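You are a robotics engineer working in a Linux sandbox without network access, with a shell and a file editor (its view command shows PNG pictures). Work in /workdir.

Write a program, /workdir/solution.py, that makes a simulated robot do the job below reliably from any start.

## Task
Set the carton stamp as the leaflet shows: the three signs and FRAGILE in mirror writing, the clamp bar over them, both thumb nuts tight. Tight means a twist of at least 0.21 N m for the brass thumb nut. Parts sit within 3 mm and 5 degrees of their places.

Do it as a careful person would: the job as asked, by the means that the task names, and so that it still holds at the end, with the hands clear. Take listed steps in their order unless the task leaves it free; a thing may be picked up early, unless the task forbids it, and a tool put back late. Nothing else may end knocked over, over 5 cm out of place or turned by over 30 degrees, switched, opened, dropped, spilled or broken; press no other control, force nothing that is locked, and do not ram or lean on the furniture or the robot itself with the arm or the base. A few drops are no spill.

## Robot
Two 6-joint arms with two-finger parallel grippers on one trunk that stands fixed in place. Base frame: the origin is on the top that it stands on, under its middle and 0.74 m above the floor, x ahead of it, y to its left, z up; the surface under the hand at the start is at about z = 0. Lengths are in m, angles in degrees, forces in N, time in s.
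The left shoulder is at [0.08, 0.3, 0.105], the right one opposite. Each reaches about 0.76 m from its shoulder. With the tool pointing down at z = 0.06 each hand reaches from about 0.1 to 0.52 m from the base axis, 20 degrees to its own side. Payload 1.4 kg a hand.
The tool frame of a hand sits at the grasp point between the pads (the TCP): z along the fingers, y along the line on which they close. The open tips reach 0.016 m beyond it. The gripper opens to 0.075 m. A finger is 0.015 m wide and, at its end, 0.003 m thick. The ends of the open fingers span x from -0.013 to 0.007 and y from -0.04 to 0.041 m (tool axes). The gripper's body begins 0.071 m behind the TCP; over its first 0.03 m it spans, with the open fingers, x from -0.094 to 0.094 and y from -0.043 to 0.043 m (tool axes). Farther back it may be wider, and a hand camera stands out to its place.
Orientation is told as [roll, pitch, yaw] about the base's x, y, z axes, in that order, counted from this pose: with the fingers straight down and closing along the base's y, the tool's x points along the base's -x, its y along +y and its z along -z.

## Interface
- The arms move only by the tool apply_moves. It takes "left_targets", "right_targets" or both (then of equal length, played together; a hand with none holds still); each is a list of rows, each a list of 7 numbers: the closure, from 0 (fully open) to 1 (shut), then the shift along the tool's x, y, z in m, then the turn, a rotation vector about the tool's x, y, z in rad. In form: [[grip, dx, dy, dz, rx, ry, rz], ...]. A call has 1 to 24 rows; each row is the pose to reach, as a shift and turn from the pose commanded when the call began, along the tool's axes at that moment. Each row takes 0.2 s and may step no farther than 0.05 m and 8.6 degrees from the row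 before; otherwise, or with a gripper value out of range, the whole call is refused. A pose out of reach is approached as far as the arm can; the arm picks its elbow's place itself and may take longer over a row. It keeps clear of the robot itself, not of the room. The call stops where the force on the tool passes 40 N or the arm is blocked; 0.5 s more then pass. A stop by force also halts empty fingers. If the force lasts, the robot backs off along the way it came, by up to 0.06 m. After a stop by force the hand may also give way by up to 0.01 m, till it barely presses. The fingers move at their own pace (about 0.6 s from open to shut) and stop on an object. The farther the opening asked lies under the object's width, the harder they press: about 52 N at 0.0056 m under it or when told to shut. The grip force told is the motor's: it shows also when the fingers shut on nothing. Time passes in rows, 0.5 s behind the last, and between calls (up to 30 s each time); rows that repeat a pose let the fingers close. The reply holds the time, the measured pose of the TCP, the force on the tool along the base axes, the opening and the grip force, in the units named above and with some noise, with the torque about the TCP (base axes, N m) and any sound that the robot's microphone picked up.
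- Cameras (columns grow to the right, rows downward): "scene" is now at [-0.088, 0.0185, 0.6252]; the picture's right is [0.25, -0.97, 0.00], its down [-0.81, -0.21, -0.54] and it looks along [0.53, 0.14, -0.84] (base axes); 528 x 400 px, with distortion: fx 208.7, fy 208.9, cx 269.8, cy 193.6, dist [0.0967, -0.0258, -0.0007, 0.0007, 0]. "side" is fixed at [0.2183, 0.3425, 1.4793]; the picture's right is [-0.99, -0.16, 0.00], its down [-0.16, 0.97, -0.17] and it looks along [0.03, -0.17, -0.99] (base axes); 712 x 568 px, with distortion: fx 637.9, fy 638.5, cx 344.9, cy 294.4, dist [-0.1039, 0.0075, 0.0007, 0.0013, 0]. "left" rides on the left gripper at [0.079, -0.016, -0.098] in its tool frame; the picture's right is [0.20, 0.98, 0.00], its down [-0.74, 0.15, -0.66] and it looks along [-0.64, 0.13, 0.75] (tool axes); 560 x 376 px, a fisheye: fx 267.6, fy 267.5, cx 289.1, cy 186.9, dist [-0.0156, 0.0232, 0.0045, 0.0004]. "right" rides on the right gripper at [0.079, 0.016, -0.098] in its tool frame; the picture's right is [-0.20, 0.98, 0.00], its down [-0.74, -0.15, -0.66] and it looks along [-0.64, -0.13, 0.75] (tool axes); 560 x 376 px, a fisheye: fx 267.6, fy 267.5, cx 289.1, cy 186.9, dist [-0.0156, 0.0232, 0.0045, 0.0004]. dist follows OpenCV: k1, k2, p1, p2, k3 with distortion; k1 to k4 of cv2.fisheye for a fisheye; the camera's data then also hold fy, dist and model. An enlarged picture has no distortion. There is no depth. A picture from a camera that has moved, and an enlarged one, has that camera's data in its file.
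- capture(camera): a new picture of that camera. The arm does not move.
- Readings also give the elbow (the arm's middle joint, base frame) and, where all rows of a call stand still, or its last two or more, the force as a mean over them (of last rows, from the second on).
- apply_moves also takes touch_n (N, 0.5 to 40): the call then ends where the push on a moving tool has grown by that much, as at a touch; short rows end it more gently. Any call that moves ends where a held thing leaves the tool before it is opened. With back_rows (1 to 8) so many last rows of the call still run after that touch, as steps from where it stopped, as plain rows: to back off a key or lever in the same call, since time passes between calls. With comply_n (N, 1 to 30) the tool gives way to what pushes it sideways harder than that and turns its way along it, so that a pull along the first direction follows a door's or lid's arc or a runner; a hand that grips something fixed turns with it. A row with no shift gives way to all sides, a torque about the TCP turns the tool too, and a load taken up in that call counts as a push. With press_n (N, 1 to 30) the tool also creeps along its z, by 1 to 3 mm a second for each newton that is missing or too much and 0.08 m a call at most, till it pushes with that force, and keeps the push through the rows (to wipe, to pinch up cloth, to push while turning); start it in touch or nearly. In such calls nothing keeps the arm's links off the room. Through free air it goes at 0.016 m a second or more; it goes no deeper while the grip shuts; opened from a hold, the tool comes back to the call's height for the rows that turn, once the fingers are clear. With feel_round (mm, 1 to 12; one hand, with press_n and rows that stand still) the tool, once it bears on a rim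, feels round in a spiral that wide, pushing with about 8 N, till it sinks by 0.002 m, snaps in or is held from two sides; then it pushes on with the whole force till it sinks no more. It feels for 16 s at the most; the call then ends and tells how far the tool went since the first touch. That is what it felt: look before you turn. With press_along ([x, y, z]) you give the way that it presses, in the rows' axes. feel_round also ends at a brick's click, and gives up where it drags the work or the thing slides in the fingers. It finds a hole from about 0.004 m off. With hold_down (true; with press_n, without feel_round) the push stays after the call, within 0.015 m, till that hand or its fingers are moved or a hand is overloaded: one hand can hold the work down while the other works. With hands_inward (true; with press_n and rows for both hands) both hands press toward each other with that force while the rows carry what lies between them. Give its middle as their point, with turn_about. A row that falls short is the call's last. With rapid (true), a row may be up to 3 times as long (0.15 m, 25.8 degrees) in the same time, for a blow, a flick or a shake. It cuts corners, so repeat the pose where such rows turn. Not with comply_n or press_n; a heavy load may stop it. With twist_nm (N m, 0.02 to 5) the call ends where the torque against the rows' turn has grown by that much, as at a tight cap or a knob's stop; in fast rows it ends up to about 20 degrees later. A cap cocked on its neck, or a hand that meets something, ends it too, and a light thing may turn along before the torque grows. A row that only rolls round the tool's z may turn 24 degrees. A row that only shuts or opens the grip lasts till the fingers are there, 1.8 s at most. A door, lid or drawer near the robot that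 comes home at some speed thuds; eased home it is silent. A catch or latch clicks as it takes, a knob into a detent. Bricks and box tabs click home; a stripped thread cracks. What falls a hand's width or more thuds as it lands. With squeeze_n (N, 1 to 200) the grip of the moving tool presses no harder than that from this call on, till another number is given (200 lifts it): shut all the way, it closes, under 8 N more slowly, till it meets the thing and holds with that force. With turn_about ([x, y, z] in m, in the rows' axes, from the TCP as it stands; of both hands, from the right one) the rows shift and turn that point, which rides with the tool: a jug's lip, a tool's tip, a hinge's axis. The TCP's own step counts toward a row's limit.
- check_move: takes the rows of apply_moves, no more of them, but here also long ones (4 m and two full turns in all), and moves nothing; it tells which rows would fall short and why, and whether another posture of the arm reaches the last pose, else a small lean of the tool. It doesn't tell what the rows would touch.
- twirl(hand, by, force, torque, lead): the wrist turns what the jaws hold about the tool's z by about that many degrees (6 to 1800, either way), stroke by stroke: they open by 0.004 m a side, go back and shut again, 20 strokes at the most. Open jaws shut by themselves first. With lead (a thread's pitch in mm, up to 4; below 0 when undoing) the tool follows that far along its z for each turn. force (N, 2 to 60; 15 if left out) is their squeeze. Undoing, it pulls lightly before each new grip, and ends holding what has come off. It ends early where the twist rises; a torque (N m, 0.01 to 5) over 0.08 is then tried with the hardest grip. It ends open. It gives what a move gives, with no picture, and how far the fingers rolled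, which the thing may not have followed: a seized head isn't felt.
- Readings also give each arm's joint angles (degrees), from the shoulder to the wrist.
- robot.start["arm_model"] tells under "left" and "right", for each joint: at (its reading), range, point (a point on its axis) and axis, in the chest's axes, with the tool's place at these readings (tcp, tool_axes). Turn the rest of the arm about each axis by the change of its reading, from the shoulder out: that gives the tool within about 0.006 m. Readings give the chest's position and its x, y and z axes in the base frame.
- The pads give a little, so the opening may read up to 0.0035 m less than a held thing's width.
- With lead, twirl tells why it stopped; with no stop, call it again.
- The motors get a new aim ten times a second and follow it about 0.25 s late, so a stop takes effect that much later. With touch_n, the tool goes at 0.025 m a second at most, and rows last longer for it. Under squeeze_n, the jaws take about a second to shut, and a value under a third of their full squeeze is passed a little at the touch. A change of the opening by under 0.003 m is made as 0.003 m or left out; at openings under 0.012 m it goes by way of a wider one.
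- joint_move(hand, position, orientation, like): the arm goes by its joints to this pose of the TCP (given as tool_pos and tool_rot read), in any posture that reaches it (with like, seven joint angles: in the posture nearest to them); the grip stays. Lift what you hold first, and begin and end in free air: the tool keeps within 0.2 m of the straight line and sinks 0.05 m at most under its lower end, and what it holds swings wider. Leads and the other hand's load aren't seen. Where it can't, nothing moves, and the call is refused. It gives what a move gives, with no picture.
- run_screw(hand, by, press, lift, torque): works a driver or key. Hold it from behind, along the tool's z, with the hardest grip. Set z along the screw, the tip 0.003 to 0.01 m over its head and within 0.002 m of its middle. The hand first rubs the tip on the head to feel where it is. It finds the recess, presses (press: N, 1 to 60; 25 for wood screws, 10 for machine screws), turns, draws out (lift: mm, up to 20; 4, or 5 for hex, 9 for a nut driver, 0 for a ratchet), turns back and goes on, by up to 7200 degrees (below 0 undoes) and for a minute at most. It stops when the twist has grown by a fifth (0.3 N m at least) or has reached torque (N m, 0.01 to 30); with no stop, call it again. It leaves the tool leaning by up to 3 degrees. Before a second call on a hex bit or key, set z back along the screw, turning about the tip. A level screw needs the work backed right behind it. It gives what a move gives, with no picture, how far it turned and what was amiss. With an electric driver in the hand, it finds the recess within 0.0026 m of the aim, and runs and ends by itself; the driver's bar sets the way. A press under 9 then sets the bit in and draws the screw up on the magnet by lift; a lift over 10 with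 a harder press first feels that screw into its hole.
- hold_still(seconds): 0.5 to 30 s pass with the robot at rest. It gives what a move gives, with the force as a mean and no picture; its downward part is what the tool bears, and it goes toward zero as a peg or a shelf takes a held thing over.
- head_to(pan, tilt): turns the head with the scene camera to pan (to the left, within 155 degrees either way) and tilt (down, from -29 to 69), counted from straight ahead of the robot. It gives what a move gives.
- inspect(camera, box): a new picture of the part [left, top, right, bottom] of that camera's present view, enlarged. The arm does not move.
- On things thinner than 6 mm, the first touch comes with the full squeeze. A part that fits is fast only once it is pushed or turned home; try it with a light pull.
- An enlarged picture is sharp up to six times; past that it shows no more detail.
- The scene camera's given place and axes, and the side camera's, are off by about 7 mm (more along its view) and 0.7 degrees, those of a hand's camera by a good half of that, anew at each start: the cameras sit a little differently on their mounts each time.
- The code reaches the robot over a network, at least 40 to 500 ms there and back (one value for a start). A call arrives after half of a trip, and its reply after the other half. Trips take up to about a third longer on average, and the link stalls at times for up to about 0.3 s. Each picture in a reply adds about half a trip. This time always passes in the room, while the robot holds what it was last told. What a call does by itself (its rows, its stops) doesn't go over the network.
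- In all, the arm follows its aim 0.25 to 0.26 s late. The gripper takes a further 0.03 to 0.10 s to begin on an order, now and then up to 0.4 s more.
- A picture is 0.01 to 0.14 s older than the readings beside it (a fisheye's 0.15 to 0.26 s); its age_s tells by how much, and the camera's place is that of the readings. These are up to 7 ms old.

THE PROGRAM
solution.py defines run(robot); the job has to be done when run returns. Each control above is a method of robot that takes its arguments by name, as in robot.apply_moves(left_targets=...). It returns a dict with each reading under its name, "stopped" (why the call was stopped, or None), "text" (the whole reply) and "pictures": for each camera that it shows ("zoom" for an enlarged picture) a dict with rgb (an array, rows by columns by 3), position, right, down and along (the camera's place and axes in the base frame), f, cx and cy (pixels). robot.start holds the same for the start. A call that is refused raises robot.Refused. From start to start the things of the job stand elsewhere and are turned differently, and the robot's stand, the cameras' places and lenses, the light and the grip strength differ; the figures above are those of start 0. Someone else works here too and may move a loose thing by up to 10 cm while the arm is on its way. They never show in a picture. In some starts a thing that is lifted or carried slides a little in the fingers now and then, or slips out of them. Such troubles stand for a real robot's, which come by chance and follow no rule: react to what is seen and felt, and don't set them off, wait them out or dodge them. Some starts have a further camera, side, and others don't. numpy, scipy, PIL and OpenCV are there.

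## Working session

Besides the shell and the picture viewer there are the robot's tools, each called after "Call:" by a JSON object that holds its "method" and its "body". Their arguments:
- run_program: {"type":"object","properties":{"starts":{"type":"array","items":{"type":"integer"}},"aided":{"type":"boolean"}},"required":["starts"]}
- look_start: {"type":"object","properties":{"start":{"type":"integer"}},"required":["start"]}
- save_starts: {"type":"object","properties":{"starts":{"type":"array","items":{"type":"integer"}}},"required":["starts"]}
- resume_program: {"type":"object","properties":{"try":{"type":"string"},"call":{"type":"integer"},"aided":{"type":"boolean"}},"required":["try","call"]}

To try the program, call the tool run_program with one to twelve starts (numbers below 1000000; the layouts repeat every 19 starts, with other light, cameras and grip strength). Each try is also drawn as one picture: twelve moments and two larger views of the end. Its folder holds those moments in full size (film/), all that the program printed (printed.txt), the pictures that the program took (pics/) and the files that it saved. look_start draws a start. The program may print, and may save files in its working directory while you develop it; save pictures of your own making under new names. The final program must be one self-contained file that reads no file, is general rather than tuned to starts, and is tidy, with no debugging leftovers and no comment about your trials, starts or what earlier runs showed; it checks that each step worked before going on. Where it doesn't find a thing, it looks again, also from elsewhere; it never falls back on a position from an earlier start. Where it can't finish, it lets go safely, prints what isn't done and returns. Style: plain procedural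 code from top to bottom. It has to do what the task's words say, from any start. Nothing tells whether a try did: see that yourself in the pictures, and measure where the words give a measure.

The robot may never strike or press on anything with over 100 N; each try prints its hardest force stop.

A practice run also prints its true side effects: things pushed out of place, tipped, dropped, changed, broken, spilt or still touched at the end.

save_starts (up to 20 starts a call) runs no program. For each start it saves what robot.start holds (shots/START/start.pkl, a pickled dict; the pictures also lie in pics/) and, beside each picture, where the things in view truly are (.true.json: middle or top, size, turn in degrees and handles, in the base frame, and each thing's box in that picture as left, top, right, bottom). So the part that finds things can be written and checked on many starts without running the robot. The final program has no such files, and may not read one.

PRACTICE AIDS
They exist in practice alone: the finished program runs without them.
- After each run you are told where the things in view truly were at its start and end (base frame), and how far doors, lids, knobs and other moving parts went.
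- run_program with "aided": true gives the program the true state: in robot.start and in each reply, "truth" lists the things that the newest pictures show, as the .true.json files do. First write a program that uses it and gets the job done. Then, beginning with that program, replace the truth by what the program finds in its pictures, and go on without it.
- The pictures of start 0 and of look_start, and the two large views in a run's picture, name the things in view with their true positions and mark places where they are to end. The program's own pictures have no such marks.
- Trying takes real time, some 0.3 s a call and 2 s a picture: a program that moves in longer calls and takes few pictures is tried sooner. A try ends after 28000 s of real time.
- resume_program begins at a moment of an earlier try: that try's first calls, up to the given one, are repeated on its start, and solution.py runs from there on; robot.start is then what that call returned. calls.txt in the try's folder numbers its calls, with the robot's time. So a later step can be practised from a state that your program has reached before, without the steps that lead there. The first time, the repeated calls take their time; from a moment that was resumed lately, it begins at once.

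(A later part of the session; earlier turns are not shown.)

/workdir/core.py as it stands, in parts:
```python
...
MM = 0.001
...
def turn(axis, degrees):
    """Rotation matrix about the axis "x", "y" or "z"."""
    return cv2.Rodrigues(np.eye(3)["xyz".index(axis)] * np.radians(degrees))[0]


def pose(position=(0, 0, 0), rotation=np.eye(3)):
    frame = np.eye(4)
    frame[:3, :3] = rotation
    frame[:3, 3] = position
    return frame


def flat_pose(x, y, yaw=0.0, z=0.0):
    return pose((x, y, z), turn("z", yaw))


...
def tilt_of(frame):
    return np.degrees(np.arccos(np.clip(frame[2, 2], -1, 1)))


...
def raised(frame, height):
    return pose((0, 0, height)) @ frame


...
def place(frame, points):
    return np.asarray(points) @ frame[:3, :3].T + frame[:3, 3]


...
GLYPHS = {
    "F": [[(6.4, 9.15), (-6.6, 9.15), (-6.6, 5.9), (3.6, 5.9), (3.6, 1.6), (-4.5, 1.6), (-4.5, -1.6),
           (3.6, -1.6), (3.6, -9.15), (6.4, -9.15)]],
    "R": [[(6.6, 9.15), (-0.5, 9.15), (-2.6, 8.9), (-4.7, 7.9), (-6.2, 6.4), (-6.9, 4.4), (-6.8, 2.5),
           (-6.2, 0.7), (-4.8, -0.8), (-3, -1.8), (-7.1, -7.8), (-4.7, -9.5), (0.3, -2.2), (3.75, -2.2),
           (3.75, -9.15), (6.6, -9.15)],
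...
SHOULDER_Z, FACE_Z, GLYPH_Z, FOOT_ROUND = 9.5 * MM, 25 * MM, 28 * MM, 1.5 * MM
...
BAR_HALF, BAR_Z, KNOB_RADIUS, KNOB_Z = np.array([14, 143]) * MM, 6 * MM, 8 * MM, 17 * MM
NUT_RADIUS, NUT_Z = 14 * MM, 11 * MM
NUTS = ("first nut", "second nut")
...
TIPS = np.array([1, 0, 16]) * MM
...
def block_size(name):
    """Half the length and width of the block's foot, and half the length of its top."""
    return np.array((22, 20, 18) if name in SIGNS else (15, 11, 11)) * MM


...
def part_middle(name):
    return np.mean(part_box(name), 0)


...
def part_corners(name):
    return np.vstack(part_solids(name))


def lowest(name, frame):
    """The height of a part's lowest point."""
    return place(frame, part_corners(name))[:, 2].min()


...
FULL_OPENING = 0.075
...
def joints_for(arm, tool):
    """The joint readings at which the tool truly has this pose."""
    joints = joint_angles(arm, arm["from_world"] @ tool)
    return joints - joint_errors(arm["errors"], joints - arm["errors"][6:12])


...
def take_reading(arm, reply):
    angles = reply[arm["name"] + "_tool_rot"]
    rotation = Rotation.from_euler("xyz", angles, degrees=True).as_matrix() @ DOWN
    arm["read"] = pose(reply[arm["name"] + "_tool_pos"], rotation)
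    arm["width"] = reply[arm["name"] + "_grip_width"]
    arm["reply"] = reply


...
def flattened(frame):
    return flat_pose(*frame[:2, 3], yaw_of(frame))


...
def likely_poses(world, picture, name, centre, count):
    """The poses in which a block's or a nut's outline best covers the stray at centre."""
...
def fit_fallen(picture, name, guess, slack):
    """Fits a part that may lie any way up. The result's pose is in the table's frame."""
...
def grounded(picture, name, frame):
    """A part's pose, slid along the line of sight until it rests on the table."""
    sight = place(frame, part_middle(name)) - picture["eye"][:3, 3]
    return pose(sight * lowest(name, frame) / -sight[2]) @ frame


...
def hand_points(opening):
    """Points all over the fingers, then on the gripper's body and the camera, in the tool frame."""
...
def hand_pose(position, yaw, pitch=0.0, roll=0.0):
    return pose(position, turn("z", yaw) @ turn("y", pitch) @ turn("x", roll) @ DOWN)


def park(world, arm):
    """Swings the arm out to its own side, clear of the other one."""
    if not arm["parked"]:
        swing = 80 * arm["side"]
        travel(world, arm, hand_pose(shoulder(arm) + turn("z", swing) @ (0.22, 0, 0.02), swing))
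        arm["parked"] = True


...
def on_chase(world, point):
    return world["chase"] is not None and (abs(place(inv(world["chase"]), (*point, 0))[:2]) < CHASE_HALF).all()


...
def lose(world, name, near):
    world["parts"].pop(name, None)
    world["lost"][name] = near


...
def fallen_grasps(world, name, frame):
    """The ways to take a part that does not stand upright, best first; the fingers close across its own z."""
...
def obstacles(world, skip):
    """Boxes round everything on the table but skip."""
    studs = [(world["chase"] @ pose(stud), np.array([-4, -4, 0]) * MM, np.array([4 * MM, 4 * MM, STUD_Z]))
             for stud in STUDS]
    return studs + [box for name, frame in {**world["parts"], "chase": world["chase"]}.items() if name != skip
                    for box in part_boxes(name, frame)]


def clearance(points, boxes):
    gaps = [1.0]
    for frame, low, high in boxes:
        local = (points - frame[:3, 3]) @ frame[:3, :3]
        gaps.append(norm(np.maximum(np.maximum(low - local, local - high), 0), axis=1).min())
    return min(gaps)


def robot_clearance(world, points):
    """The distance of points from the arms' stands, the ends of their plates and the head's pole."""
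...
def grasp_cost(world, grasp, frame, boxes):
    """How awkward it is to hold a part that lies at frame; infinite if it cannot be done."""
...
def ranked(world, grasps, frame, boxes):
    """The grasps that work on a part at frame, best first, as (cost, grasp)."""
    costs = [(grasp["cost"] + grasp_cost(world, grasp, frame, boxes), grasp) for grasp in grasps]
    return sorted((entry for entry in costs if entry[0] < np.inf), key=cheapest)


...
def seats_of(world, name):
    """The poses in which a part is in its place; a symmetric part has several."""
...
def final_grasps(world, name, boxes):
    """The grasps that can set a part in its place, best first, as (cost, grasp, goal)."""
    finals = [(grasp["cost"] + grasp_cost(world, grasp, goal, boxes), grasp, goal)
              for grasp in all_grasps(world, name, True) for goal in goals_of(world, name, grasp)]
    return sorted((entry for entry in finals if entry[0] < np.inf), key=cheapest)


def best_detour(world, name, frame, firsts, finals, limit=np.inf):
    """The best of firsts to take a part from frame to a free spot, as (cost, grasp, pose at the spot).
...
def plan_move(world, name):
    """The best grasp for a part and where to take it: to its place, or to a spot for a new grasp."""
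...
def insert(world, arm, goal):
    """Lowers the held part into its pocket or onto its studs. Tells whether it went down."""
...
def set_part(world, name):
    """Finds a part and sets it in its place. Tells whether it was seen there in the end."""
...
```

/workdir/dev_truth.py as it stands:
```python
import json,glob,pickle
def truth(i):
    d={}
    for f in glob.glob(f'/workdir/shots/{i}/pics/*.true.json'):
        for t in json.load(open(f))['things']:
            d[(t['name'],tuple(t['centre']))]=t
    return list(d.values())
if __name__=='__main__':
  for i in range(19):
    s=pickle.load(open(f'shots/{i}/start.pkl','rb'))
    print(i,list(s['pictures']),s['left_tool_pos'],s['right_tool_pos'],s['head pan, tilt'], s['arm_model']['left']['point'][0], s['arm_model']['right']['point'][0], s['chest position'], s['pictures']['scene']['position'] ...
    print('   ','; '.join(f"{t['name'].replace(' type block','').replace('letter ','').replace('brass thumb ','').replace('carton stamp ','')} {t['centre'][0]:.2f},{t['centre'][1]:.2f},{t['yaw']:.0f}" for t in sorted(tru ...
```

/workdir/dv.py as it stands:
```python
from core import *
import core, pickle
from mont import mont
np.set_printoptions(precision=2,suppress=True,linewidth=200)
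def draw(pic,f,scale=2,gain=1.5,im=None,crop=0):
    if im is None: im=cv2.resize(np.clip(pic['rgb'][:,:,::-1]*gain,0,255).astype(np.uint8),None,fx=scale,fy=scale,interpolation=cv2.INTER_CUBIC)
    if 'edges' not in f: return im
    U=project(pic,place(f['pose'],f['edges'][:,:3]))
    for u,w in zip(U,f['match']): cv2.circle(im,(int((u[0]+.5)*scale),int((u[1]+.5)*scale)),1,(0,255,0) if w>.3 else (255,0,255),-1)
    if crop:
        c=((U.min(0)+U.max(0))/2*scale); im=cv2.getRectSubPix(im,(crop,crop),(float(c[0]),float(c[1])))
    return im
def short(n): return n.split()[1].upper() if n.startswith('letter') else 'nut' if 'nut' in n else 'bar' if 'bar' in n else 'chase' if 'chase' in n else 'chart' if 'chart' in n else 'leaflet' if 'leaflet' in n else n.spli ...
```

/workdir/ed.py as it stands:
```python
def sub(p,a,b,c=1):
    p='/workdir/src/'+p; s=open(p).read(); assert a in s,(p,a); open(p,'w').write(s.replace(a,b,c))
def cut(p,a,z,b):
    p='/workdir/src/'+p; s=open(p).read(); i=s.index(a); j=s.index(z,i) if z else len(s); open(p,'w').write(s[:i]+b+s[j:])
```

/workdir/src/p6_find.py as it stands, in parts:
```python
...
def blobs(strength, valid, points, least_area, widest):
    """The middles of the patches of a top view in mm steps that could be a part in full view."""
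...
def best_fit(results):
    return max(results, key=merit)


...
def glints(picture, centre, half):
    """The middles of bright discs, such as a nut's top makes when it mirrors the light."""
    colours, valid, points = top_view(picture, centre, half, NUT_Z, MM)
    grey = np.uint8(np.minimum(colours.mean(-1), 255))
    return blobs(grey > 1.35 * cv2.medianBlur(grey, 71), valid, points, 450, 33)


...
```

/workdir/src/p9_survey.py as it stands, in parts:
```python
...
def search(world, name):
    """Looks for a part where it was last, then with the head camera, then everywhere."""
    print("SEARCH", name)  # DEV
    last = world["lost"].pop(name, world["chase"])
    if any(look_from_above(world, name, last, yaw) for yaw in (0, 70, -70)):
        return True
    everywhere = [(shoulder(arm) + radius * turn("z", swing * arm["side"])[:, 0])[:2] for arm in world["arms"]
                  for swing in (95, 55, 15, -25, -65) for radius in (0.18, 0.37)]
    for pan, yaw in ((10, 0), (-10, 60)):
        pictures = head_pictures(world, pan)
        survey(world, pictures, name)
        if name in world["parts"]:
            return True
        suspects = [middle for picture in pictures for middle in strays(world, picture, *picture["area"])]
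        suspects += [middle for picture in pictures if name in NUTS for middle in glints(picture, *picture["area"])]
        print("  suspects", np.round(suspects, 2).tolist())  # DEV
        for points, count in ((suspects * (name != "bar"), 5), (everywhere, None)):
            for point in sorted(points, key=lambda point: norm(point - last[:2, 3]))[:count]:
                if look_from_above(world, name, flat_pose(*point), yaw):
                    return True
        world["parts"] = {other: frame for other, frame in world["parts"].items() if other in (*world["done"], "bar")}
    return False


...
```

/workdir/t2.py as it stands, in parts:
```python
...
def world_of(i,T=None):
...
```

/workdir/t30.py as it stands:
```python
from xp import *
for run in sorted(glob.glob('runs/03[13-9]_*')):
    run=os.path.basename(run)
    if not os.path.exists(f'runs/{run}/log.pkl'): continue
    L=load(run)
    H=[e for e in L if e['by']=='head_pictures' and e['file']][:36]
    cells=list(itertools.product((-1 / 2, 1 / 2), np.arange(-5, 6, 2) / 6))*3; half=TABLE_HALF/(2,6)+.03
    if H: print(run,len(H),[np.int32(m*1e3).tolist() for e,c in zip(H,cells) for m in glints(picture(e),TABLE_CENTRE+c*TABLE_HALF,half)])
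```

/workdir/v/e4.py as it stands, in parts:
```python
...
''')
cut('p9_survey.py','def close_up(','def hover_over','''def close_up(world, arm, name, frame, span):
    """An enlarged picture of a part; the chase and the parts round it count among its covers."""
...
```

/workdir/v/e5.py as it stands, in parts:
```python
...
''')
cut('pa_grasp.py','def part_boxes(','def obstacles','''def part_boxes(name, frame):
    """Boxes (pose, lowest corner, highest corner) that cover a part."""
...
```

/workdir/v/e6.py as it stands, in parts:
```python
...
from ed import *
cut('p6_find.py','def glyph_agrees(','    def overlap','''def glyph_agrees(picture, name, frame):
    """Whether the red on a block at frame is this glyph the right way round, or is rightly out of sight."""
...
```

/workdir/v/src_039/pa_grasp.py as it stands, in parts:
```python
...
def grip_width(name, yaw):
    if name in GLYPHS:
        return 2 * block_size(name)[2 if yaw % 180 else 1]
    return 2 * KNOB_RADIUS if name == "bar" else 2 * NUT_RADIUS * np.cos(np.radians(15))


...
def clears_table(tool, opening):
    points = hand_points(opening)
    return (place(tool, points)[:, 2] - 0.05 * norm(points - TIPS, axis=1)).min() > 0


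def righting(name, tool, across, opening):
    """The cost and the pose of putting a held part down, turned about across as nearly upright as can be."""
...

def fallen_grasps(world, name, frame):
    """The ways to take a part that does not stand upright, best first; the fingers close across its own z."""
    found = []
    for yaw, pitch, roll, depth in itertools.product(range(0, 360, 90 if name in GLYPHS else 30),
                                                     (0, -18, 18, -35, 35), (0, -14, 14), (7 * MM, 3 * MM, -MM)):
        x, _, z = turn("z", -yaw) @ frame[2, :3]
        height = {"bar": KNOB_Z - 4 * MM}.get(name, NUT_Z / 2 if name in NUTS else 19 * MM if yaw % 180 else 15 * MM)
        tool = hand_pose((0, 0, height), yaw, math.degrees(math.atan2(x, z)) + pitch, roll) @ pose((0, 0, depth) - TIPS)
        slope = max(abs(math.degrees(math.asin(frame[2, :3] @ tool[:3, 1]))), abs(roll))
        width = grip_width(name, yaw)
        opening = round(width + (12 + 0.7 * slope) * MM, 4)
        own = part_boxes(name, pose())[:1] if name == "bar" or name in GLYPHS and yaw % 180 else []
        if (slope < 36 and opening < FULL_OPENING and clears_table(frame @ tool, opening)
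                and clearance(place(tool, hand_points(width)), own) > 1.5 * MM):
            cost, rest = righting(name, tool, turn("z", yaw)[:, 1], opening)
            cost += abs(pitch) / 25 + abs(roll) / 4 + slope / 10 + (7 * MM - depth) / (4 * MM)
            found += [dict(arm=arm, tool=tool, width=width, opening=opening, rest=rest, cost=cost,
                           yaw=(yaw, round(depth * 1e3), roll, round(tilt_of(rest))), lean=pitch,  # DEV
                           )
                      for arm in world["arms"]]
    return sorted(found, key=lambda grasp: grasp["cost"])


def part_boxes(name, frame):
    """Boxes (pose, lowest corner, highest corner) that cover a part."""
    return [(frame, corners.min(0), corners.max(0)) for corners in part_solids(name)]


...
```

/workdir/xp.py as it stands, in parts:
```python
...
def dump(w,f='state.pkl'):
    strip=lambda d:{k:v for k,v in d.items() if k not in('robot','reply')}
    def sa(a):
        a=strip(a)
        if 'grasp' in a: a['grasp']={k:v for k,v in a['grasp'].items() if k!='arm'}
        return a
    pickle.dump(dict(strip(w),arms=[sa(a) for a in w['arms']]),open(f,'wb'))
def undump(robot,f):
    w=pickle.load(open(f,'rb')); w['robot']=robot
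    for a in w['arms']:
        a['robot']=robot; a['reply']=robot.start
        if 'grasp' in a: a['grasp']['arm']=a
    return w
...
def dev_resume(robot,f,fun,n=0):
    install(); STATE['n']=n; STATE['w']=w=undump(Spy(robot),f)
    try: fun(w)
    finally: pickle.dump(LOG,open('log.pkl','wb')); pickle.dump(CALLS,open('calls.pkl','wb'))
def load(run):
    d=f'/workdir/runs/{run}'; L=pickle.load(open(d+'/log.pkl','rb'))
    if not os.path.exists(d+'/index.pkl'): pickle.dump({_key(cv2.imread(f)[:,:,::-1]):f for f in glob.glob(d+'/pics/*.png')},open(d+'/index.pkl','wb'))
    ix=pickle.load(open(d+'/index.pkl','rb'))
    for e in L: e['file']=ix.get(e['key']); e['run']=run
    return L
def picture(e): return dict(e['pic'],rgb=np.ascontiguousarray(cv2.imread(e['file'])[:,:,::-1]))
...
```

View /workdir/runs/041_start77/film.png

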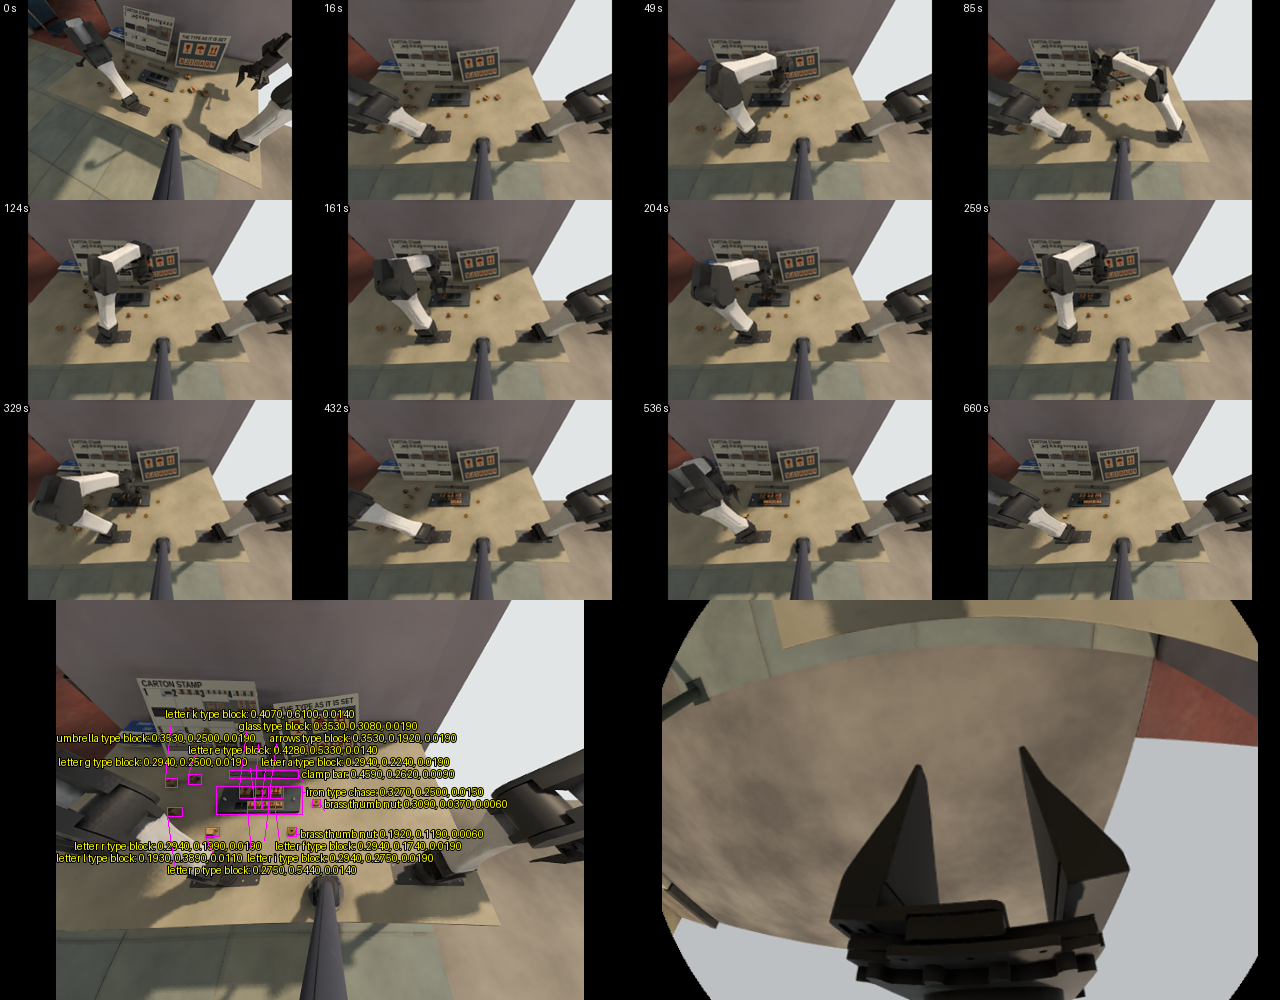

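```bash
cd /workdir && python3 - <<'E'
from ed import *
sub('p6_find.py','blobs(grey > 1.35 * cv2.medianBlur(grey, 71), valid, points, 450, 33)','blobs(grey > 1.25 * cv2.medianBlur(grey, 71), valid, points, 350, 34)')
E
./build.sh; python3 t30.py | awk '{n=gsub(/\[/,"["); printf "%s:%d ", $1, n-1}'; echo; cat t15.py; cat > t34.py <<'E'
from xp import *
class R: start={}
w=undump(R,'runs/041_start77/state_I.pkl')
L=load('041_start77'); e=[e for e in L if 'L' in e['lost'] or 'L' in e['parts']]
import re
C=pickle.load(open('runs/041_start77/calls.pkl','rb'))
for c in C:
    if c['call']=='check_move' and 263<c['n']<270: print(c['n'],c['reply']['text'][:330])
e=[e for e in L if e['by']=='close_up' and 525<e['clock']<545][-1]; p=picture(e)
r=best_fit(fit_fallen(p,'L',g,3*MM) for g in likely_poses(dict(w,parts={}),picture([x for x in L if x['clock']==e['clock']][0]),'L',np.array([.198,.391]),12)); F=grounded(p,'L',r['pose']); print(r['share'],F.round(3))
pickle.dump(F,open('v/L77.pkl','wb'))
w['parts']['L']=F; boxes=obstacles(w,'L')
for g in fallen_grasps(w,'L',F):
    if g['arm']['name']=='left':
        t=F@g['tool']; print(g['yaw'],g['lean'],round(g['cost'],1),round(grasp_cost(w,g,F,boxes),1),joints_for(g['arm'],t).round(),round(robot_clearance(w,place(t,hand_points(g['opening']))),3))
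E
python3 t34.py
```

```text
031_start13:0 031_start14:12 031_start16:3 031_start17:4 033_start20:3 033_start21:2 033_start22:5 033_start23:0 033_start24:4 033_start25:2 033_start26:2 033_start27:3 033_start28:1 033_start29:3 038_start30:2 038_start31:2 038_start32:4 038_start33:3 038_start34:2 038_start35:2 038_start36:2 038_start37:6 038_start43:6 038_start45:2 039_start49:1 039_start50:2 039_start55:7 039_start64:2 
from t2 import *
rng=np.random.default_rng(int(sys.argv[1]))
for k in range(int(sys.argv[2])):
    i=int(rng.integers(19)); w=world_of(i); j=int(rng.integers(13)); n=STEPS[j]
    if n=='bar' or n not in w['parts']: continue
    for m in STEPS[:j]: w['parts'][m]=seats_of(w,m)[0]; w['done'].append(m)
    kind=rng.choice(['side','end','down']) if n in GLYPHS else 'rim'
    Rm={'side':turn('x',90),'end':turn('y',104.5),'down':turn('x',180),'rim':turn('x',90)}[kind]
    p0=w['parts'].pop(n)[:2,3]; boxes=obstacles(w,n)
    for _ in range(100):
        xy=p0+(seats_of(w,n)[0][:2,3]-p0)*rng.random()**2+rng.normal(0,.02,2)
        f=flat_pose(*xy,rng.uniform(0,360))@pose(rotation=Rm)@pose(-part_middle(n)); f=raised(f,-lowest(n,f)+(.0141 if on_chase(w,xy) else 0))
        if clearance(place(f,np.vstack([part_corners(n),part_middle(n)])),[b for b in boxes if not(on_chase(w,xy) and b[2][1]>.14 and b[2][0]>.05)])>.003: break
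    w['parts'][n]=f; s=''; t0=time.time()
    for _ in range(4):
        g,to=plan_move(w,n)
        if g is None: s+=' FAIL'; break
        s+=f" {g['arm']['name'][0].upper()}{g['yaw']}/{g['lean']:.0f}"
        t=tilt_of(to)
        if on_chase(w,to[:2,3]): break
        w['parts'][n]=flattened(to) if t<50 or n in NUTS else to
    print(i,n[:3],kind,xy.round(2),'C' if on_chase(w,xy) else '',s,round(time.time()-t0,1),flush=True)
264 left hand would fall short: row 20, 21, 22, 23, 24 (row 20: the arm would meet the robot's body; short by 0.013 m and 0.0 degrees; no clear posture reaches the last pose from here; it does with the tool turned by [-8.0, 11.0, -6.0] degrees about the base axes)
265 left hand would fall short: row 20, 21, 22, 23, 24 (row 20: the arm would meet the robot's body; short by 0.01 m and 0.0 degrees; no clear posture reaches the last pose from here; it does with the tool turned by [-8.0, 11.0, -6.0] degrees about the base axes)
267 left hand would fall short: row 20, 21, 22, 23, 24 (row 20: the arm would meet the robot's body; short by 0.008 m and 0.0 degrees; no clear posture reaches the last pose from here; it does with the tool turned by [-12.0, 0.0, -9.0] degrees about the base axes)
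268 left hand would fall short: row 20, 21, 22, 23, 24 (row 20: the arm would meet the robot's body; short by 0.008 m and 0.0 degrees; no clear posture reaches the last pose from here; it does with the tool turned by [-9.0, 11.0, -5.0] degrees about the base axes)
269 left hand would fall short: row 20, 21, 22, 23, 24 (row 20: the arm would meet the robot's body; short by 0.011 m and 0.0 degrees; no clear posture reaches the last pose from here; it does with the tool turned by [-9.0, 11.0, -5.0] degrees about the base axes)
0.41183039905764723 [[ 0.1  -0.01  0.99  0.17]
 [ 0.28  0.96 -0.02  0.39]
 [-0.95  0.28  0.1   0.02]
 [ 0.    0.    0.    1.  ]]
(0, 7, 0, 6) 35 5.3 inf [-13.  21. 121.  70. 109.  -0.] 0.054
(180, 7, 0, 12) -35 5.7 inf [-13.  -0. 134.  78. 110. 179.] 0.048
(180, 3, 0, 6) -35 6.3 inf [-13.  -0. 133.  79. 109. 180.] 0.05
(0, 3, 0, 6) 35 6.3 inf [-13.  21. 120.  71. 109.   0.] 0.057
(180, 7, 0, 24) -18 6.4 inf [-17. -21. 145.  68. 109. 169.] 0.015
(0, 7, 0, 24) 18 6.4 1.5 [-13.   3. 132.  58. 108.  -6.] 0.015
(180, -1, 0, 6) -35 7.3 inf [-13.  -0. 132.  80. 109. 180.] 0.053
(0, -1, 0, 6) 35 7.3 inf [-12.  21. 119.  72. 109.   0.] 0.06
(180, 3, 0, 24) -18 7.4 inf [-17. -21. 144.  69. 109. 170.] 0.016
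(0, 3, 0, 24) 18 7.4 1.3 [-12.   3. 131.  60. 108.  -6.] 0.017
(0, -1, 0, 24) 18 8.4 1.1 [-12.   3. 130.  61. 108.  -6.] 0.019
(180, -1, 0, 24) -18 8.4 inf [-16. -21. 143.  70. 109. 170.] 0.017
(0, 7, -14, 12) 35 9.1 0.7 [-21.  22. 118.  71. 100.  -7.] 0.066
(180, 7, 14, 12) -35 9.1 inf [-25.   1. 130.  79. 102. 170.] 0.058
(0, 7, -14, 24) 18 9.8 0.0 [-22.   5. 128.  61.  97. -15.] 0.03
(0, 3, -14, 12) 35 10.1 0.6 [-21.  22. 117.  72. 100.  -7.] 0.07
(180, 3, 14, 12) -35 10.1 inf [-25.   1. 129.  80. 102. 170.] 0.06
(0, -1, -14, 6) 35 10.7 0.7 [-21.  22. 116.  73. 100.  -7.] 0.073
(0, 3, -14, 24) 18 10.8 0.0 [-22.   5. 127.  62.  97. -15.] 0.032
(180, -1, 14, 12) -35 11.1 inf [-24.   1. 129.  81. 102. 170.] 0.063
(0, -1, -14, 24) 18 11.8 0.0 [-22.   5. 127.  63.  97. -15.] 0.035
(180, 7, 0, 96) 0 12.3 inf [-28. -45. 156.  59. 103. 152.] -0.013
(0, 7, 0, 96) 0 12.3 inf [-14. -18. 144.  48. 104. -14.] -0.011
(180, -1, -14, 12) -35 12.4 inf [  -1.    2.  135.   80.  116. -169.] 0.043
(0, 7, 0, 96) -18 12.8 inf [-20. -41. 155.  41.  97. -23.] -0.018
(180, 7, 0, 96) 18 12.8 inf [-58. -66. 165.  56.  82. 122.] -0.026
(0, 3, 0, 96) 0 13.3 inf [-14. -18. 143.  49. 104. -13.] -0.012
(180, 3, 0, 96) 0 13.3 inf [-27. -45. 155.  61. 103. 153.] -0.013
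(0, -1, 14, 24) 18 13.3 2.2 [ -2.   5. 133.  60. 119.   5.] 0.008
(0, 3, 0, 96) -18 13.8 inf [-20. -41. 154.  43.  97. -23.] -0.019
(180, 3, 0, 96) 18 13.8 inf [-58. -66. 164.  57.  82. 122.] -0.027
(0, 7, 0, 96) -35 14.1 inf [-35. -64. 163.  41.  80. -37.] -0.014
(180, 7, 0, 96) 35 14.1 inf [-97. -57. 171.  53.  52.  82.] -0.013
(0, -1, 0, 96) 0 14.3 inf [-14. -18. 142.  51. 105. -13.] -0.013
(180, -1, 0, 96) 0 14.3 inf [-27. -45. 154.  62. 103. 153.] -0.013
(0, -1, 0, 96) -18 14.8 inf [-20. -42. 153.  44.  97. -23.] -0.019
(180, -1, 0, 96) 18 14.8 inf [-59. -67. 163.  58.  82. 121.] -0.028
(0, 3, 0, 96) -35 15.1 inf [-36. -64. 163.  43.  80. -37.] -0.015
(180, 3, 0, 96) 35 15.1 inf [-100.  -56.  170.   55.   52.   80.] -0.013
(0, -1, 0, 96) -35 16.1 inf [-36. -65. 162.  44.  80. -37.] -0.016
(180, -1, 0, 96) 35 16.1 inf [-102.  -56.  169.   57.   51.   77.] -0.013
(0, 3, -14, 96) 0 16.8 2.3 [-26. -14. 138.  53.  91. -25.] 0.007
(180, 3, 14, 96) 0 16.8 inf [-46. -34. 150.  61.  90. 136.] 0.002
(0, 3, -14, 96) -18 17.4 1.9 [-36. -32. 148.  47.  80. -38.] 0.011
(180, 3, 14, 96) 18 17.4 3.4 [-70. -43. 158.  56.  73. 107.] -0.002
(0, 7, -14, 84) 0 17.7 2.3 [-26. -13. 139.  52.  91. -25.] 0.007
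(180, 7, 14, 84) 0 17.7 inf [-46. -34. 150.  60.  90. 135.] 0.002
(0, -1, -14, 96) 0 17.8 2.3 [-26. -14. 138.  54.  91. -25.] 0.007
(180, -1, 14, 96) 0 17.8 inf [-46. -35. 149.  62.  90. 136.] 0.002
(180, 3, 14, 96) -18 18.1 inf [-31. -17. 140.  70.  99. 156.] 0.026
(0, -1, -14, 96) -18 18.4 1.9 [-36. -33. 148.  48.  80. -38.] 0.011
(180, -1, 14, 96) 18 18.4 3.3 [-71. -43. 157.  57.  73. 106.] -0.002
(0, 3, -14, 96) -35 18.6 3.2 [-53. -45. 156.  46.  62. -56.] -0.002
(180, 3, 14, 96) 35 18.6 inf [-94. -32. 162.  52.  55.  77.] -0.014
(180, -1, 14, 96) -18 19.1 inf [-31. -17. 139.  71.  99. 156.] 0.028
(0, -1, 14, 96) 0 19.5 inf [ -0. -17. 145.  49. 119.   1.] -0.024
(180, -1, -14, 96) 0 19.5 inf [ -1. -45. 158.  65. 119. 180.] -0.016
(0, -1, -14, 96) -35 19.6 2.8 [-54. -46. 155.  48.  62. -57.] 0.002
(180, -1, 14, 96) 35 19.6 inf [-95. -32. 161.  53.  55.  76.] -0.012
(180, -1, -14, 96) 18 20.0 inf [-15. -82. 167.  65. 112. 160.] -0.043
(0, -1, 14, 96) -18 20.0 inf [ -0. -42. 157.  43. 118.  -5.] -0.04
(180, -1, -14, 96) -18 20.7 inf [  -0.  -19.  147.   71.  118. -173.] 0.011
(0, -1, 14, 96) -35 20.9 inf [ -3. -73. 166.  44. 113. -12.] -0.044
(0, 7, -14, 0) -18 inf 1.9 [-35. -32. 149.  46.  80. -38.] 0.011
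(0, 7, -14, 0) -35 inf inf [-52. -45. 156.  45.  62. -55.] -0.005
(180, 7, 14, 0) -18 inf inf [-31. -17. 141.  69.  99. 156.] 0.025
(180, 7, 14, 0) 18 inf 3.5 [-70. -42. 158.  54.  73. 108.] -0.002
(180, 7, 14, 0) 35 inf inf [-93. -32. 163.  50.  55.  78.] -0.015
```

```bash
cd /workdir && sed -n 1,30p t2.py | cut -c1-200; cat > t35.py <<'E'
from xp import *
class R: start={}
w=undump(R,'runs/041_start77/state_I.pkl'); F0=pickle.load(open('v/L77.pkl','rb'))
L=load('041_start77')
e=[e for e in L if e['by']=='close_up' and 528<e['clock']<533][-1]; p=picture(e)
r=best_fit(fit_fallen(p,'L',g@flat_pose(0,0,y),3*MM) for y in (0,180) for g in likely_poses(dict(w,parts={}),picture([x for x in L if x['clock']==e['clock']][0]),'L',np.array([.198,.391]),12))
r=fit_fallen(p,'L',r['pose'],3*MM);F=grounded(p,'L',r['pose']); print(r['share'],F.round(2)); pickle.dump(F,open('v/L77.pkl','wb'))
w['parts']['L']=F; boxes=obstacles(w,'L'); finals=final_grasps(w,'L',boxes)
for c,g in ranked(w,fallen_grasps(w,'L',F),F,boxes)[:14]:
    t=F@g['tool']; d=best_detour(w,'L',F,[(c,g)],finals)
    print(g['arm']['name'],g['yaw'],g['lean'],round(c,1),joints_for(g['arm'],t).round(),round(robot_clearance(w,place(t,hand_points(g['opening']))),3),round(d[0],1),None if d[2] is None else d[2][:2,3].round(2))
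E
python3 t35.py
```

```text
from dv import *
from dev_truth import truth
import time,sys,core
class Rb:
    def check_move(s,**k): return dict(text='every row is in reach')
def world_of(i,T=None):
    rb=Rb(); rb.start=pickle.load(open(f'shots/{i}/start.pkl','rb')); parts={}; nuts=list(NUTS)
    for t in truth(i):
        n=short(t['name'])
        if n in('chart','leaflet','chase'): continue
        parts[nuts.pop(0) if n=='nut' else n]=flat_pose(*t['centre'][:2],t['yaw']+90)
    w=new_world(rb); w.update(parts=parts,chase=flat_pose(.327,parts['P'][1,3]-.294),back=.462)
    for a in w["arms"]: a["parked"]=True
    return w
if __name__=='__main__':
  for i in map(int,sys.argv[1:]):
    w=world_of(i); o=[]; t0=time.time()
    for n in STEPS:
        if n not in w['parts']: continue
        s=n[:3]+':'
        for k in range(3):
            g,to=plan_move(w,n)
            if g is None: s+='FAIL'; break
            s+=f"{g['arm']['name'][0].upper()}{g['yaw']}"+(f"/{g['lean']:.0f}" if g['lean'] else '')
            w['parts'][n]=to
            if to[2,3]>0: break
            s+='>'
        w['done'].append(n); o.append(s)
    print(i,' '.join(o),round(time.time()-t0))
0.5589680678712531 [[-0.1  -0.01  1.    0.17]
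 [-0.13 -0.99 -0.02  0.39]
 [ 0.99 -0.13  0.09  0.02]
 [ 0.    0.    0.    1.  ]]
left (180, 7, 0, 24) 18 6.2 [-17.   4. 130.  60. 101. -14.] 0.024 7.4 [0.31 0.48]
left (180, 3, 0, 6) 35 7.0 [-15.  21. 119.  71. 104.  -8.] 0.063 8.1 [0.31 0.48]
left (180, 3, 0, 24) 18 7.0 [-17.   4. 130.  61. 101. -14.] 0.026 8.1 [0.22 0.48]
left (180, -1, 0, 6) 35 7.1 [-15.  21. 118.  72. 104.  -8.] 0.066 8.2 [0.31 0.48]
left (180, -1, 0, 24) 18 7.8 [-17.   3. 129.  62. 101. -13.] 0.028 8.9 [0.22 0.48]
left (180, 7, -14, 24) 18 9.8 [-27.   8. 126.  64.  91. -22.] 0.042 10.9 [0.22 0.48]
left (180, 7, -14, 12) 35 9.9 [-24.  24. 116.  73.  95. -14.] 0.076 10.9 [0.22 0.48]
left (180, 3, -14, 24) 18 10.8 [-27.   8. 125.  65.  91. -22.] 0.045 11.9 [0.22 0.48]
left (180, 3, -14, 12) 35 11.0 [-24.  24. 115.  74.  95. -14.] 0.079 12.1 [0.22 0.48]
left (180, -1, -14, 6) 35 11.8 [-24.  24. 114.  75.  95. -14.] 0.082 12.9 [0.22 0.48]
left (180, -1, -14, 24) 18 11.8 [-27.   8. 124.  66.  91. -22.] 0.047 12.9 [0.22 0.48]
left (180, 3, 14, 24) 18 13.5 [ -7.   3. 133.  58. 112.  -4.] 0.009 14.7 [0.31 0.48]
left (180, -1, 14, 24) 18 14.4 [ -7.   3. 133.  59. 112.  -4.] 0.011 15.5 [0.31 0.48]
left (180, 7, 0, 96) 0 14.5 [-21. -16. 141.  50.  96. -21.] -0.001 19.7 [0.21 0.49]
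```

```bash
cd /workdir && cat > t35.py <<'E'
from xp import *
class R: start={}
w=undump(R,'runs/041_start77/state_I.pkl')
L=load('041_start77')
e=[e for e in L if e['by']=='close_up' and 528<e['clock']<533][-1]; p=picture(e)
gs=[flat_pose(.199,.391,y,.011)@pose(rotation=turn('y',-90)@turn('z',k)) for y in range(-40,41,10) for k in (90,270)]
r=best_fit(fit_fallen(p,'L',g,3*MM) for g in gs)
r=fit_fallen(p,'L',r['pose'],3*MM);F=grounded(p,'L',r['pose']); print(r['share'],F.round(2)); pickle.dump(F,open('v/L77.pkl','wb'))
w['parts']['L']=F; boxes=obstacles(w,'L'); finals=final_grasps(w,'L',boxes)
for g in fallen_grasps(w,'L',F):
  if g['arm']['name']=='left':
    c=grasp_cost(w,g,F,boxes); t=F@g['tool']; d=best_detour(w,'L',F,[(c+g['cost'],g)],finals) if c<np.inf else (np.inf,0,None)
    if abs(joints_for(g['arm'],t)[5])<125: print(g['yaw'],g['lean'],round(g['cost'],1),round(c,1),joints_for(g['arm'],t).round(),round(robot_clearance(w,place(t,hand_points(g['opening']))),3),round(d[0],1),None if d[2] is None else d[2][:2,3].round(2))
cv2.imwrite('v/a.png',np.hstack([cv2.resize(cv2.imread(x['file']),(int(376*x['pic']['cx']*0+ (560 if 'model' in x['pic'] else 376)),376)) for x in L if x['clock']==e['clock']]))
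E
python3 t35.py
```

```text
0.5509519928398673 [[ 0.02 -0.02 -1.    0.2 ]
 [ 1.    0.02  0.02  0.39]
 [ 0.02 -1.    0.02  0.01]
 [ 0.    0.    0.    1.  ]]
(90, 3, 0, 12) 35 5.4 inf [-102.  -31.  164.   52.   55.   75.] -0.023 inf None
(270, 3, 0, 12) -35 5.4 2.6 [-59. -46. 158.  47.  60. -54.] 0.004 9.4 [0.22 0.04]
(90, -1, 0, 12) 35 6.4 inf [-103.  -31.  163.   54.   55.   74.] -0.021 inf None
(270, -1, 0, 12) -35 6.4 2.4 [-60. -47. 157.  48.  59. -56.] 0.006 10.3 [0.31 0.48]
(90, 3, 14, 12) 35 10.2 inf [-96. -11. 155.  54.  57.  73.] -0.023 inf None
(90, -1, -14, 12) 35 11.2 inf [-112.  -55.  171.   61.   51.   72.] -0.025 inf None
(90, -1, 14, 12) 35 11.2 inf [-97. -11. 154.  56.  58.  72.] -0.02 inf None
(270, -1, -14, 12) -35 11.2 2.6 [-67. -25. 149.  55.  52. -72.] 0.004 15.2 [0.22 0.48]
(270, -1, 14, 12) -35 11.2 inf [-40. -68. 163.  46.  79. -33.] -0.027 inf None
(90, 7, 0, 96) 18 12.1 inf [-76. -43. 160.  55.  72. 105.] -0.007 inf None
(90, 3, 0, 96) 18 13.1 inf [-76. -43. 159.  56.  72. 104.] -0.007 inf None
(90, -1, 0, 96) 18 14.1 inf [-77. -43. 159.  58.  72. 103.] -0.007 inf None
(90, -1, 14, 96) 0 17.7 inf [-60. -20. 144.  65.  83. 119.] 0.019 inf None
(90, 3, 14, 84) 0 18.7 inf [-60. -19. 145.  64.  83. 119.] 0.018 inf None
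(90, -1, 14, 96) 18 19.0 1.7 [-80. -22. 151.  60.  70.  96.] 0.013 26.9 [0.38 0.47]
(90, -1, -14, 96) 18 19.0 inf [-66. -69. 165.  61.  79. 118.] -0.034 inf None
(90, 3, 14, 84) 18 19.6 2.0 [-79. -21. 152.  58.  70.  96.] 0.01 26.6 [0.3  0.49]
```

View /workdir/v/a.png

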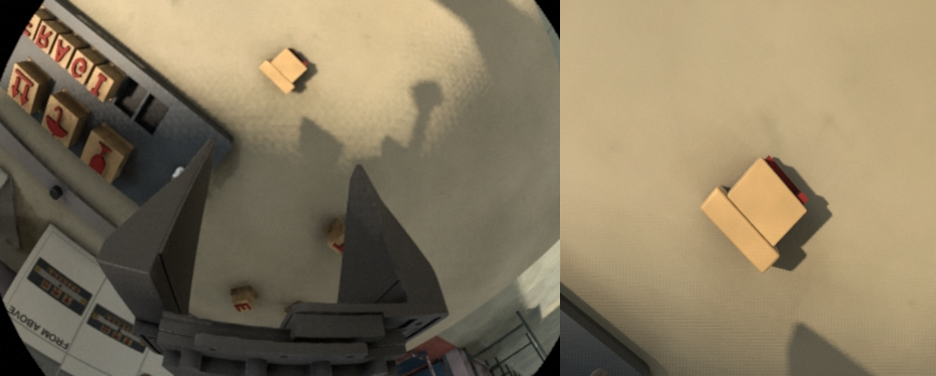

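```bash
cd /workdir && cat > t15.py <<'E'
from t2 import *
rng=np.random.default_rng(int(sys.argv[1]))
def guard(world,grasp,frame):
    g=robot_clearance(world,place(frame@grasp['tool'],hand_points(grasp['opening'])))
    return np.inf if g<.016 else 4 if g<.025 else 0
core.guard_cost=guard
for k in range(int(sys.argv[2])):
    i=int(rng.integers(19)); w=world_of(i); j=int(rng.integers(10)); n=STEPS[j]
    if n=='bar' or n not in w['parts']: continue
    for m in STEPS[:j]: w['parts'][m]=seats_of(w,m)[0]; w['done'].append(m)
    kind=rng.choice(['side','side','end','down']) if n in GLYPHS else 'rim'
    Rm={'side':turn('x',90),'end':turn('y',104.5),'down':turn('x',180),'rim':turn('x',90)}[kind]
    p0=w['parts'].pop(n)[:2,3]; boxes=obstacles(w,n)
    for _ in range(100):
        xy=p0+(seats_of(w,n)[0][:2,3]-p0)*rng.random()+rng.normal(0,.025,2)
        f=flat_pose(*xy,rng.uniform(0,360))@pose(rotation=Rm)@pose(-part_middle(n)); f=raised(f,-lowest(n,f)+(.0141 if on_chase(w,xy) else 0))
        if min(norm(xy-(.06,.3)),norm(xy-(.06,-.3)),norm(xy))>.13 and clearance(place(f,np.vstack([part_corners(n),part_middle(n)])),[b for b in boxes if not(on_chase(w,xy) and b[2][1]>.14 and b[2][0]>.05)])>.003: break
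    gap=clearance(place(f,part_corners(n)),[b for b in boxes if not(on_chase(w,xy) and b[2][1]>.14 and b[2][0]>.05)])
    w['parts'][n]=f; s=''; t0=time.time()
    for _ in range(5):
        g,to=plan_move(w,n)
        if g is None: s+=' FAIL'; break
        s+=f" {g['arm']['name'][0].upper()}{g['yaw']}/{g['lean']:.0f}"
        t=tilt_of(to)
        if on_chase(w,to[:2,3]): break
        w['parts'][n]=flattened(to) if t<50 or n in NUTS else to
    else: s+=' LOOP'
    print(i,n[:3],kind,xy.round(2),'C' if on_chase(w,xy) else '',round(gap*1e3),s,round(time.time()-t0,1),flush=True)
E
nproc; for s in 1 2 3 4; do OMP_NUM_THREADS=1 python3 t15.py $s 30 > v/fa$s.txt 2>&1 & done; wait; cat v/fa?.txt | wc -l; grep -h "FAIL\|LOOP\|Error" v/fa?.txt
```

```text
2
120
11 L side [0.34 0.08] C 4  FAIL 0.2
17 L side [0.34 0.19] C 6  FAIL 0.2
```

```bash
cd /workdir && python3 - <<'E'
from ed import *
cut('pa_grasp.py','def fallen_grasps(','def part_boxes(','''def holds_on(name):
    """Where the fingers can close on a part, as (yaw, height, width, boxes that they must not touch)."""
    foot = part_boxes(name, pose())[:1]
    if name in NUTS:
        return [(yaw, NUT_Z / 2, grip_width(name, yaw), []) for yaw in range(0, 360, 30)]
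    if name == "bar":
        return [(yaw, KNOB_Z - 4 * MM, grip_width(name, yaw), foot) for yaw in range(0, 360, 30)]
    return ([(yaw, 15 * MM, grip_width(name, yaw), []) for yaw in (0, 180)]
            + [(yaw, 19 * MM, grip_width(name, yaw), foot) for yaw in (90, 270)]
            + [(yaw, SHOULDER_Z / 2, 2 * block_size(name)[0], []) for yaw in (90, 270)])


def fallen_grasps(world, name, frame):
    """The ways to take a part that does not stand upright, best first; the fingers close across its own z."""
    found = []
    for (yaw, height, width, own), pitch, roll, depth in itertools.product(
            holds_on(name), (0, -18, 18, -35, 35), (0, -14, 14), (7 * MM, 3 * MM, -MM)):
        x, _, z = turn("z", -yaw) @ frame[2, :3]
        tool = hand_pose((0, 0, height), yaw, math.degrees(math.atan2(x, z)) + pitch, roll) @ pose((0, 0, depth) - TIPS)
        slope = max(abs(math.degrees(math.asin(frame[2, :3] @ tool[:3, 1]))), abs(roll))
        opening = round(width + (12 + 0.7 * slope) * MM, 4)
        if (slope < 36 and opening < FULL_OPENING and clears_table(frame @ tool, opening)
                and clearance(place(tool, hand_points(width)), own) > 1.5 * MM):
            cost, rest = righting(name, tool, turn("z", yaw)[:, 1], opening)
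            cost += abs(pitch) / 25 + abs(roll) / 4 + slope / 10 + (7 * MM - depth) / (4 * MM)
            cost += 2 * (name in GLYPHS and height < SHOULDER_Z)
            found += [dict(arm=arm, tool=tool, width=width, opening=opening, rest=rest, cost=cost,
                           yaw=(yaw, round(height * 1e3), round(depth * 1e3), roll, round(tilt_of(rest))), lean=pitch,  # DEV
                           )
                      for arm in world["arms"]]
    return sorted(found, key=lambda grasp: grasp["cost"])


''')
sub('p9_survey.py','((suspects * (name != "bar"), 5), (everywhere, None))','((suspects * (name != "bar"), 8), (everywhere, None))')
E
./build.sh; python3 t35.py | tail -n +4 | grep -v "inf None" | head -24; for s in 1 2 3 4; do OMP_NUM_THREADS=1 python3 t15.py $s 30 > v/fb$s.txt 2>&1 & done; wait; grep -h "FAIL\|LOOP\|Error" v/fb?.txt; grep -h ", 5, " v/fb?.txt | cut -c1-150 | head -20
```

```text
 [ 0.    0.    0.    1.  ]]
(270, 19, 3, 0, 12) -35 5.4 2.6 [-59. -46. 158.  47.  60. -54.] 0.004 9.4 [0.22 0.04]
(270, 19, -1, 0, 12) -35 6.4 2.4 [-60. -47. 157.  48.  59. -56.] 0.006 10.3 [0.31 0.48]
(270, 5, 3, 0, 24) -35 8.1 3.1 [-52. -45. 158.  42.  62. -48.] -0.001 12.4 [0.34 0.47]
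(270, 5, -1, 0, 18) -35 8.8 2.9 [-53. -45. 157.  44.  62. -49.] 0.001 13.1 [0.22 0.04]
(270, 19, -1, -14, 12) -35 11.2 2.6 [-67. -25. 149.  55.  52. -72.] 0.004 15.2 [0.22 0.48]
(270, 5, 7, 0, 96) 0 12.6 1.9 [-26. -12. 139.  50.  90. -26.] 0.011 20.9 [0.38 0.47]
(270, 5, 7, 0, 96) 18 13.5 0.0 [-20.   7. 128.  60.  97. -19.] 0.034 19.8 [0.38 0.47]
(270, 5, 3, 0, 96) 0 13.6 1.9 [-26. -12. 139.  51.  90. -26.] 0.011 21.9 [0.38 0.47]
(270, 5, 7, 0, 96) -18 14.1 2.5 [-35. -30. 150.  43.  79. -35.] 0.005 22.9 [0.38 0.47]
(270, 5, 3, 0, 96) 18 14.5 0.0 [-20.   7. 128.  61.  97. -19.] 0.036 20.8 [0.38 0.47]
(270, 5, -1, 0, 96) 0 14.6 1.9 [-25. -12. 138.  52.  90. -26.] 0.011 22.9 [0.38 0.47]
(270, 5, 3, 0, 96) -18 15.1 2.5 [-36. -31. 149.  44.  79. -35.] 0.005 23.9 [0.38 0.47]
(270, 5, 7, 0, 96) -35 15.4 3.3 [-52. -44. 158.  40.  62. -47.] -0.003 25.1 [0.38 0.47]
(270, 5, -1, 0, 96) 18 15.5 0.0 [-20.   6. 127.  62.  97. -19.] 0.038 21.8 [0.38 0.47]
(270, 5, -1, 0, 96) -18 16.1 2.5 [-36. -31. 149.  46.  79. -35.] 0.005 24.9 [0.38 0.47]
(270, 5, -1, 0, 96) 35 16.9 1.3 [-17.  24. 116.  72. 101. -13.] 0.075 24.5 [0.38 0.47]
(90, 19, -1, 14, 96) 18 19.0 1.7 [-80. -22. 151.  60.  70.  96.] 0.013 26.9 [0.38 0.47]
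(90, 19, 3, 14, 84) 18 19.6 2.0 [-79. -21. 152.  58.  70.  96.] 0.01 26.6 [0.3  0.49]
(270, 5, -1, -14, 96) 0 19.7 0.0 [-36.  -4. 132.  58.  79. -37.] 0.035 26.2 [0.23 0.47]
(270, 5, 3, -14, 102) 0 20.1 0.0 [-36.  -4. 133.  57.  79. -36.] 0.034 26.0 [0.38 0.47]
(270, 5, -1, -14, 96) 18 20.5 0.0 [-29.  12. 122.  67.  87. -27.] 0.059 27.0 [0.23 0.47]
(270, 5, -1, 14, 96) 18 20.6 1.0 [-10.   4. 131.  58. 107. -10.] 0.02 28.0 [0.38 0.47]
(90, 5, -1, 14, 96) 18 21.0 1.6 [-74. -22. 151.  58.  69. 102.] 0.014 28.9 [0.38 0.47]
8 A down [0.45 0.14]  15  L(90, 5, 7, 0, 102)/35 L(90, 19, 7, 0, 24)/35 R90/0 6.3
12 A down [0.3  0.21]  12  L(270, 5, 3, 0, 102)/-35 L(90, 19, 7, 0, 24)/35 R90/0 6.5
18 arr down [ 0.28 -0.35]  26  R(270, 5, 7, 0, 102)/-35 R(90, 19, 7, 0, 24)/35 R90/0 4.0
5 E side [0.11 0.12]  146  L(90, 5, 7, 0, 96)/0 L(270, 19, 3, 0, 18)/35 R90/0 7.9
4 L down [0.34 0.12]  3  L(90, 5, 3, 0, 102)/-35 L(270, 19, 7, 0, 24)/35 R90/0 6.6
16 I side [0.35 0.12]  7  L(270, 5, -1, 0, 96)/0 L(270, 19, 3, 0, 18)/35 R90/0 7.5
8 arr down [ 0.21 -0.2 ]  28  R(270, 5, 7, 0, 102)/35 R(270, 19, 7, 0, 24)/35 R0/0 4.5
11 L side [0.34 0.08] C 4  L(90, 5, 7, 0, 96)/0 L(270, 19, 3, 0, 18)/35 R90/0 7.6
17 L side [0.34 0.19] C 6  L(90, 5, 7, 0, 96)/0 L(270, 19, 3, 0, 18)/35 L270/10 7.7
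11 G down [0.31 0.09] C 4  R(90, 5, 7, 0, 102)/35 L(90, 19, 7, 0, 24)/35 R90/0 6.8
9 arr side [ 0.25 -0.23]  106  R(90, 5, 7, 0, 96)/0 R(270, 19, 3, 0, 18)/35 R0/10 5.8
2 A down [ 0.13 -0.03]  96  R(90, 5, 7, 0, 102)/35 L(90, 19, 7, 0, 24)/35 R90/0 6.9
```

```bash
cd /workdir; sed -n 250,258p runs/041_start77/calls.txt | cut -c1-100; cat > solution.py <<'E'
import sys; sys.path.insert(0,'/workdir')
import xp, core
def fun(w):
    r=w['robot'].hold_still(seconds=.5)
    for a in w['arms']:
        core.take_reading(a,r); a['aim']=a['read']; a['adrift']=True; a['opening']=a['width']
    core.lose(w,'L',core.flat_pose(.24,.44))
    for n in ('L','E'): core.print('RESULT',n,core.set_part(w,n)); w['done'].append(n)
    for a in w['arms']: core.park(w,a)
def run(robot): xp.dev_resume(robot,'/workdir/runs/041_start77/state_I.pkl',fun,254)
E
```

```text
250 512.1 s apply_moves
251 512.4 s inspect
252 517.6 s apply_moves
253 519.0 s apply_moves
254 520.6 s apply_moves
255 521.7 s joint_move
256 524.9 s apply_moves
257 525.2 s capture
258 525.7 s inspect
```

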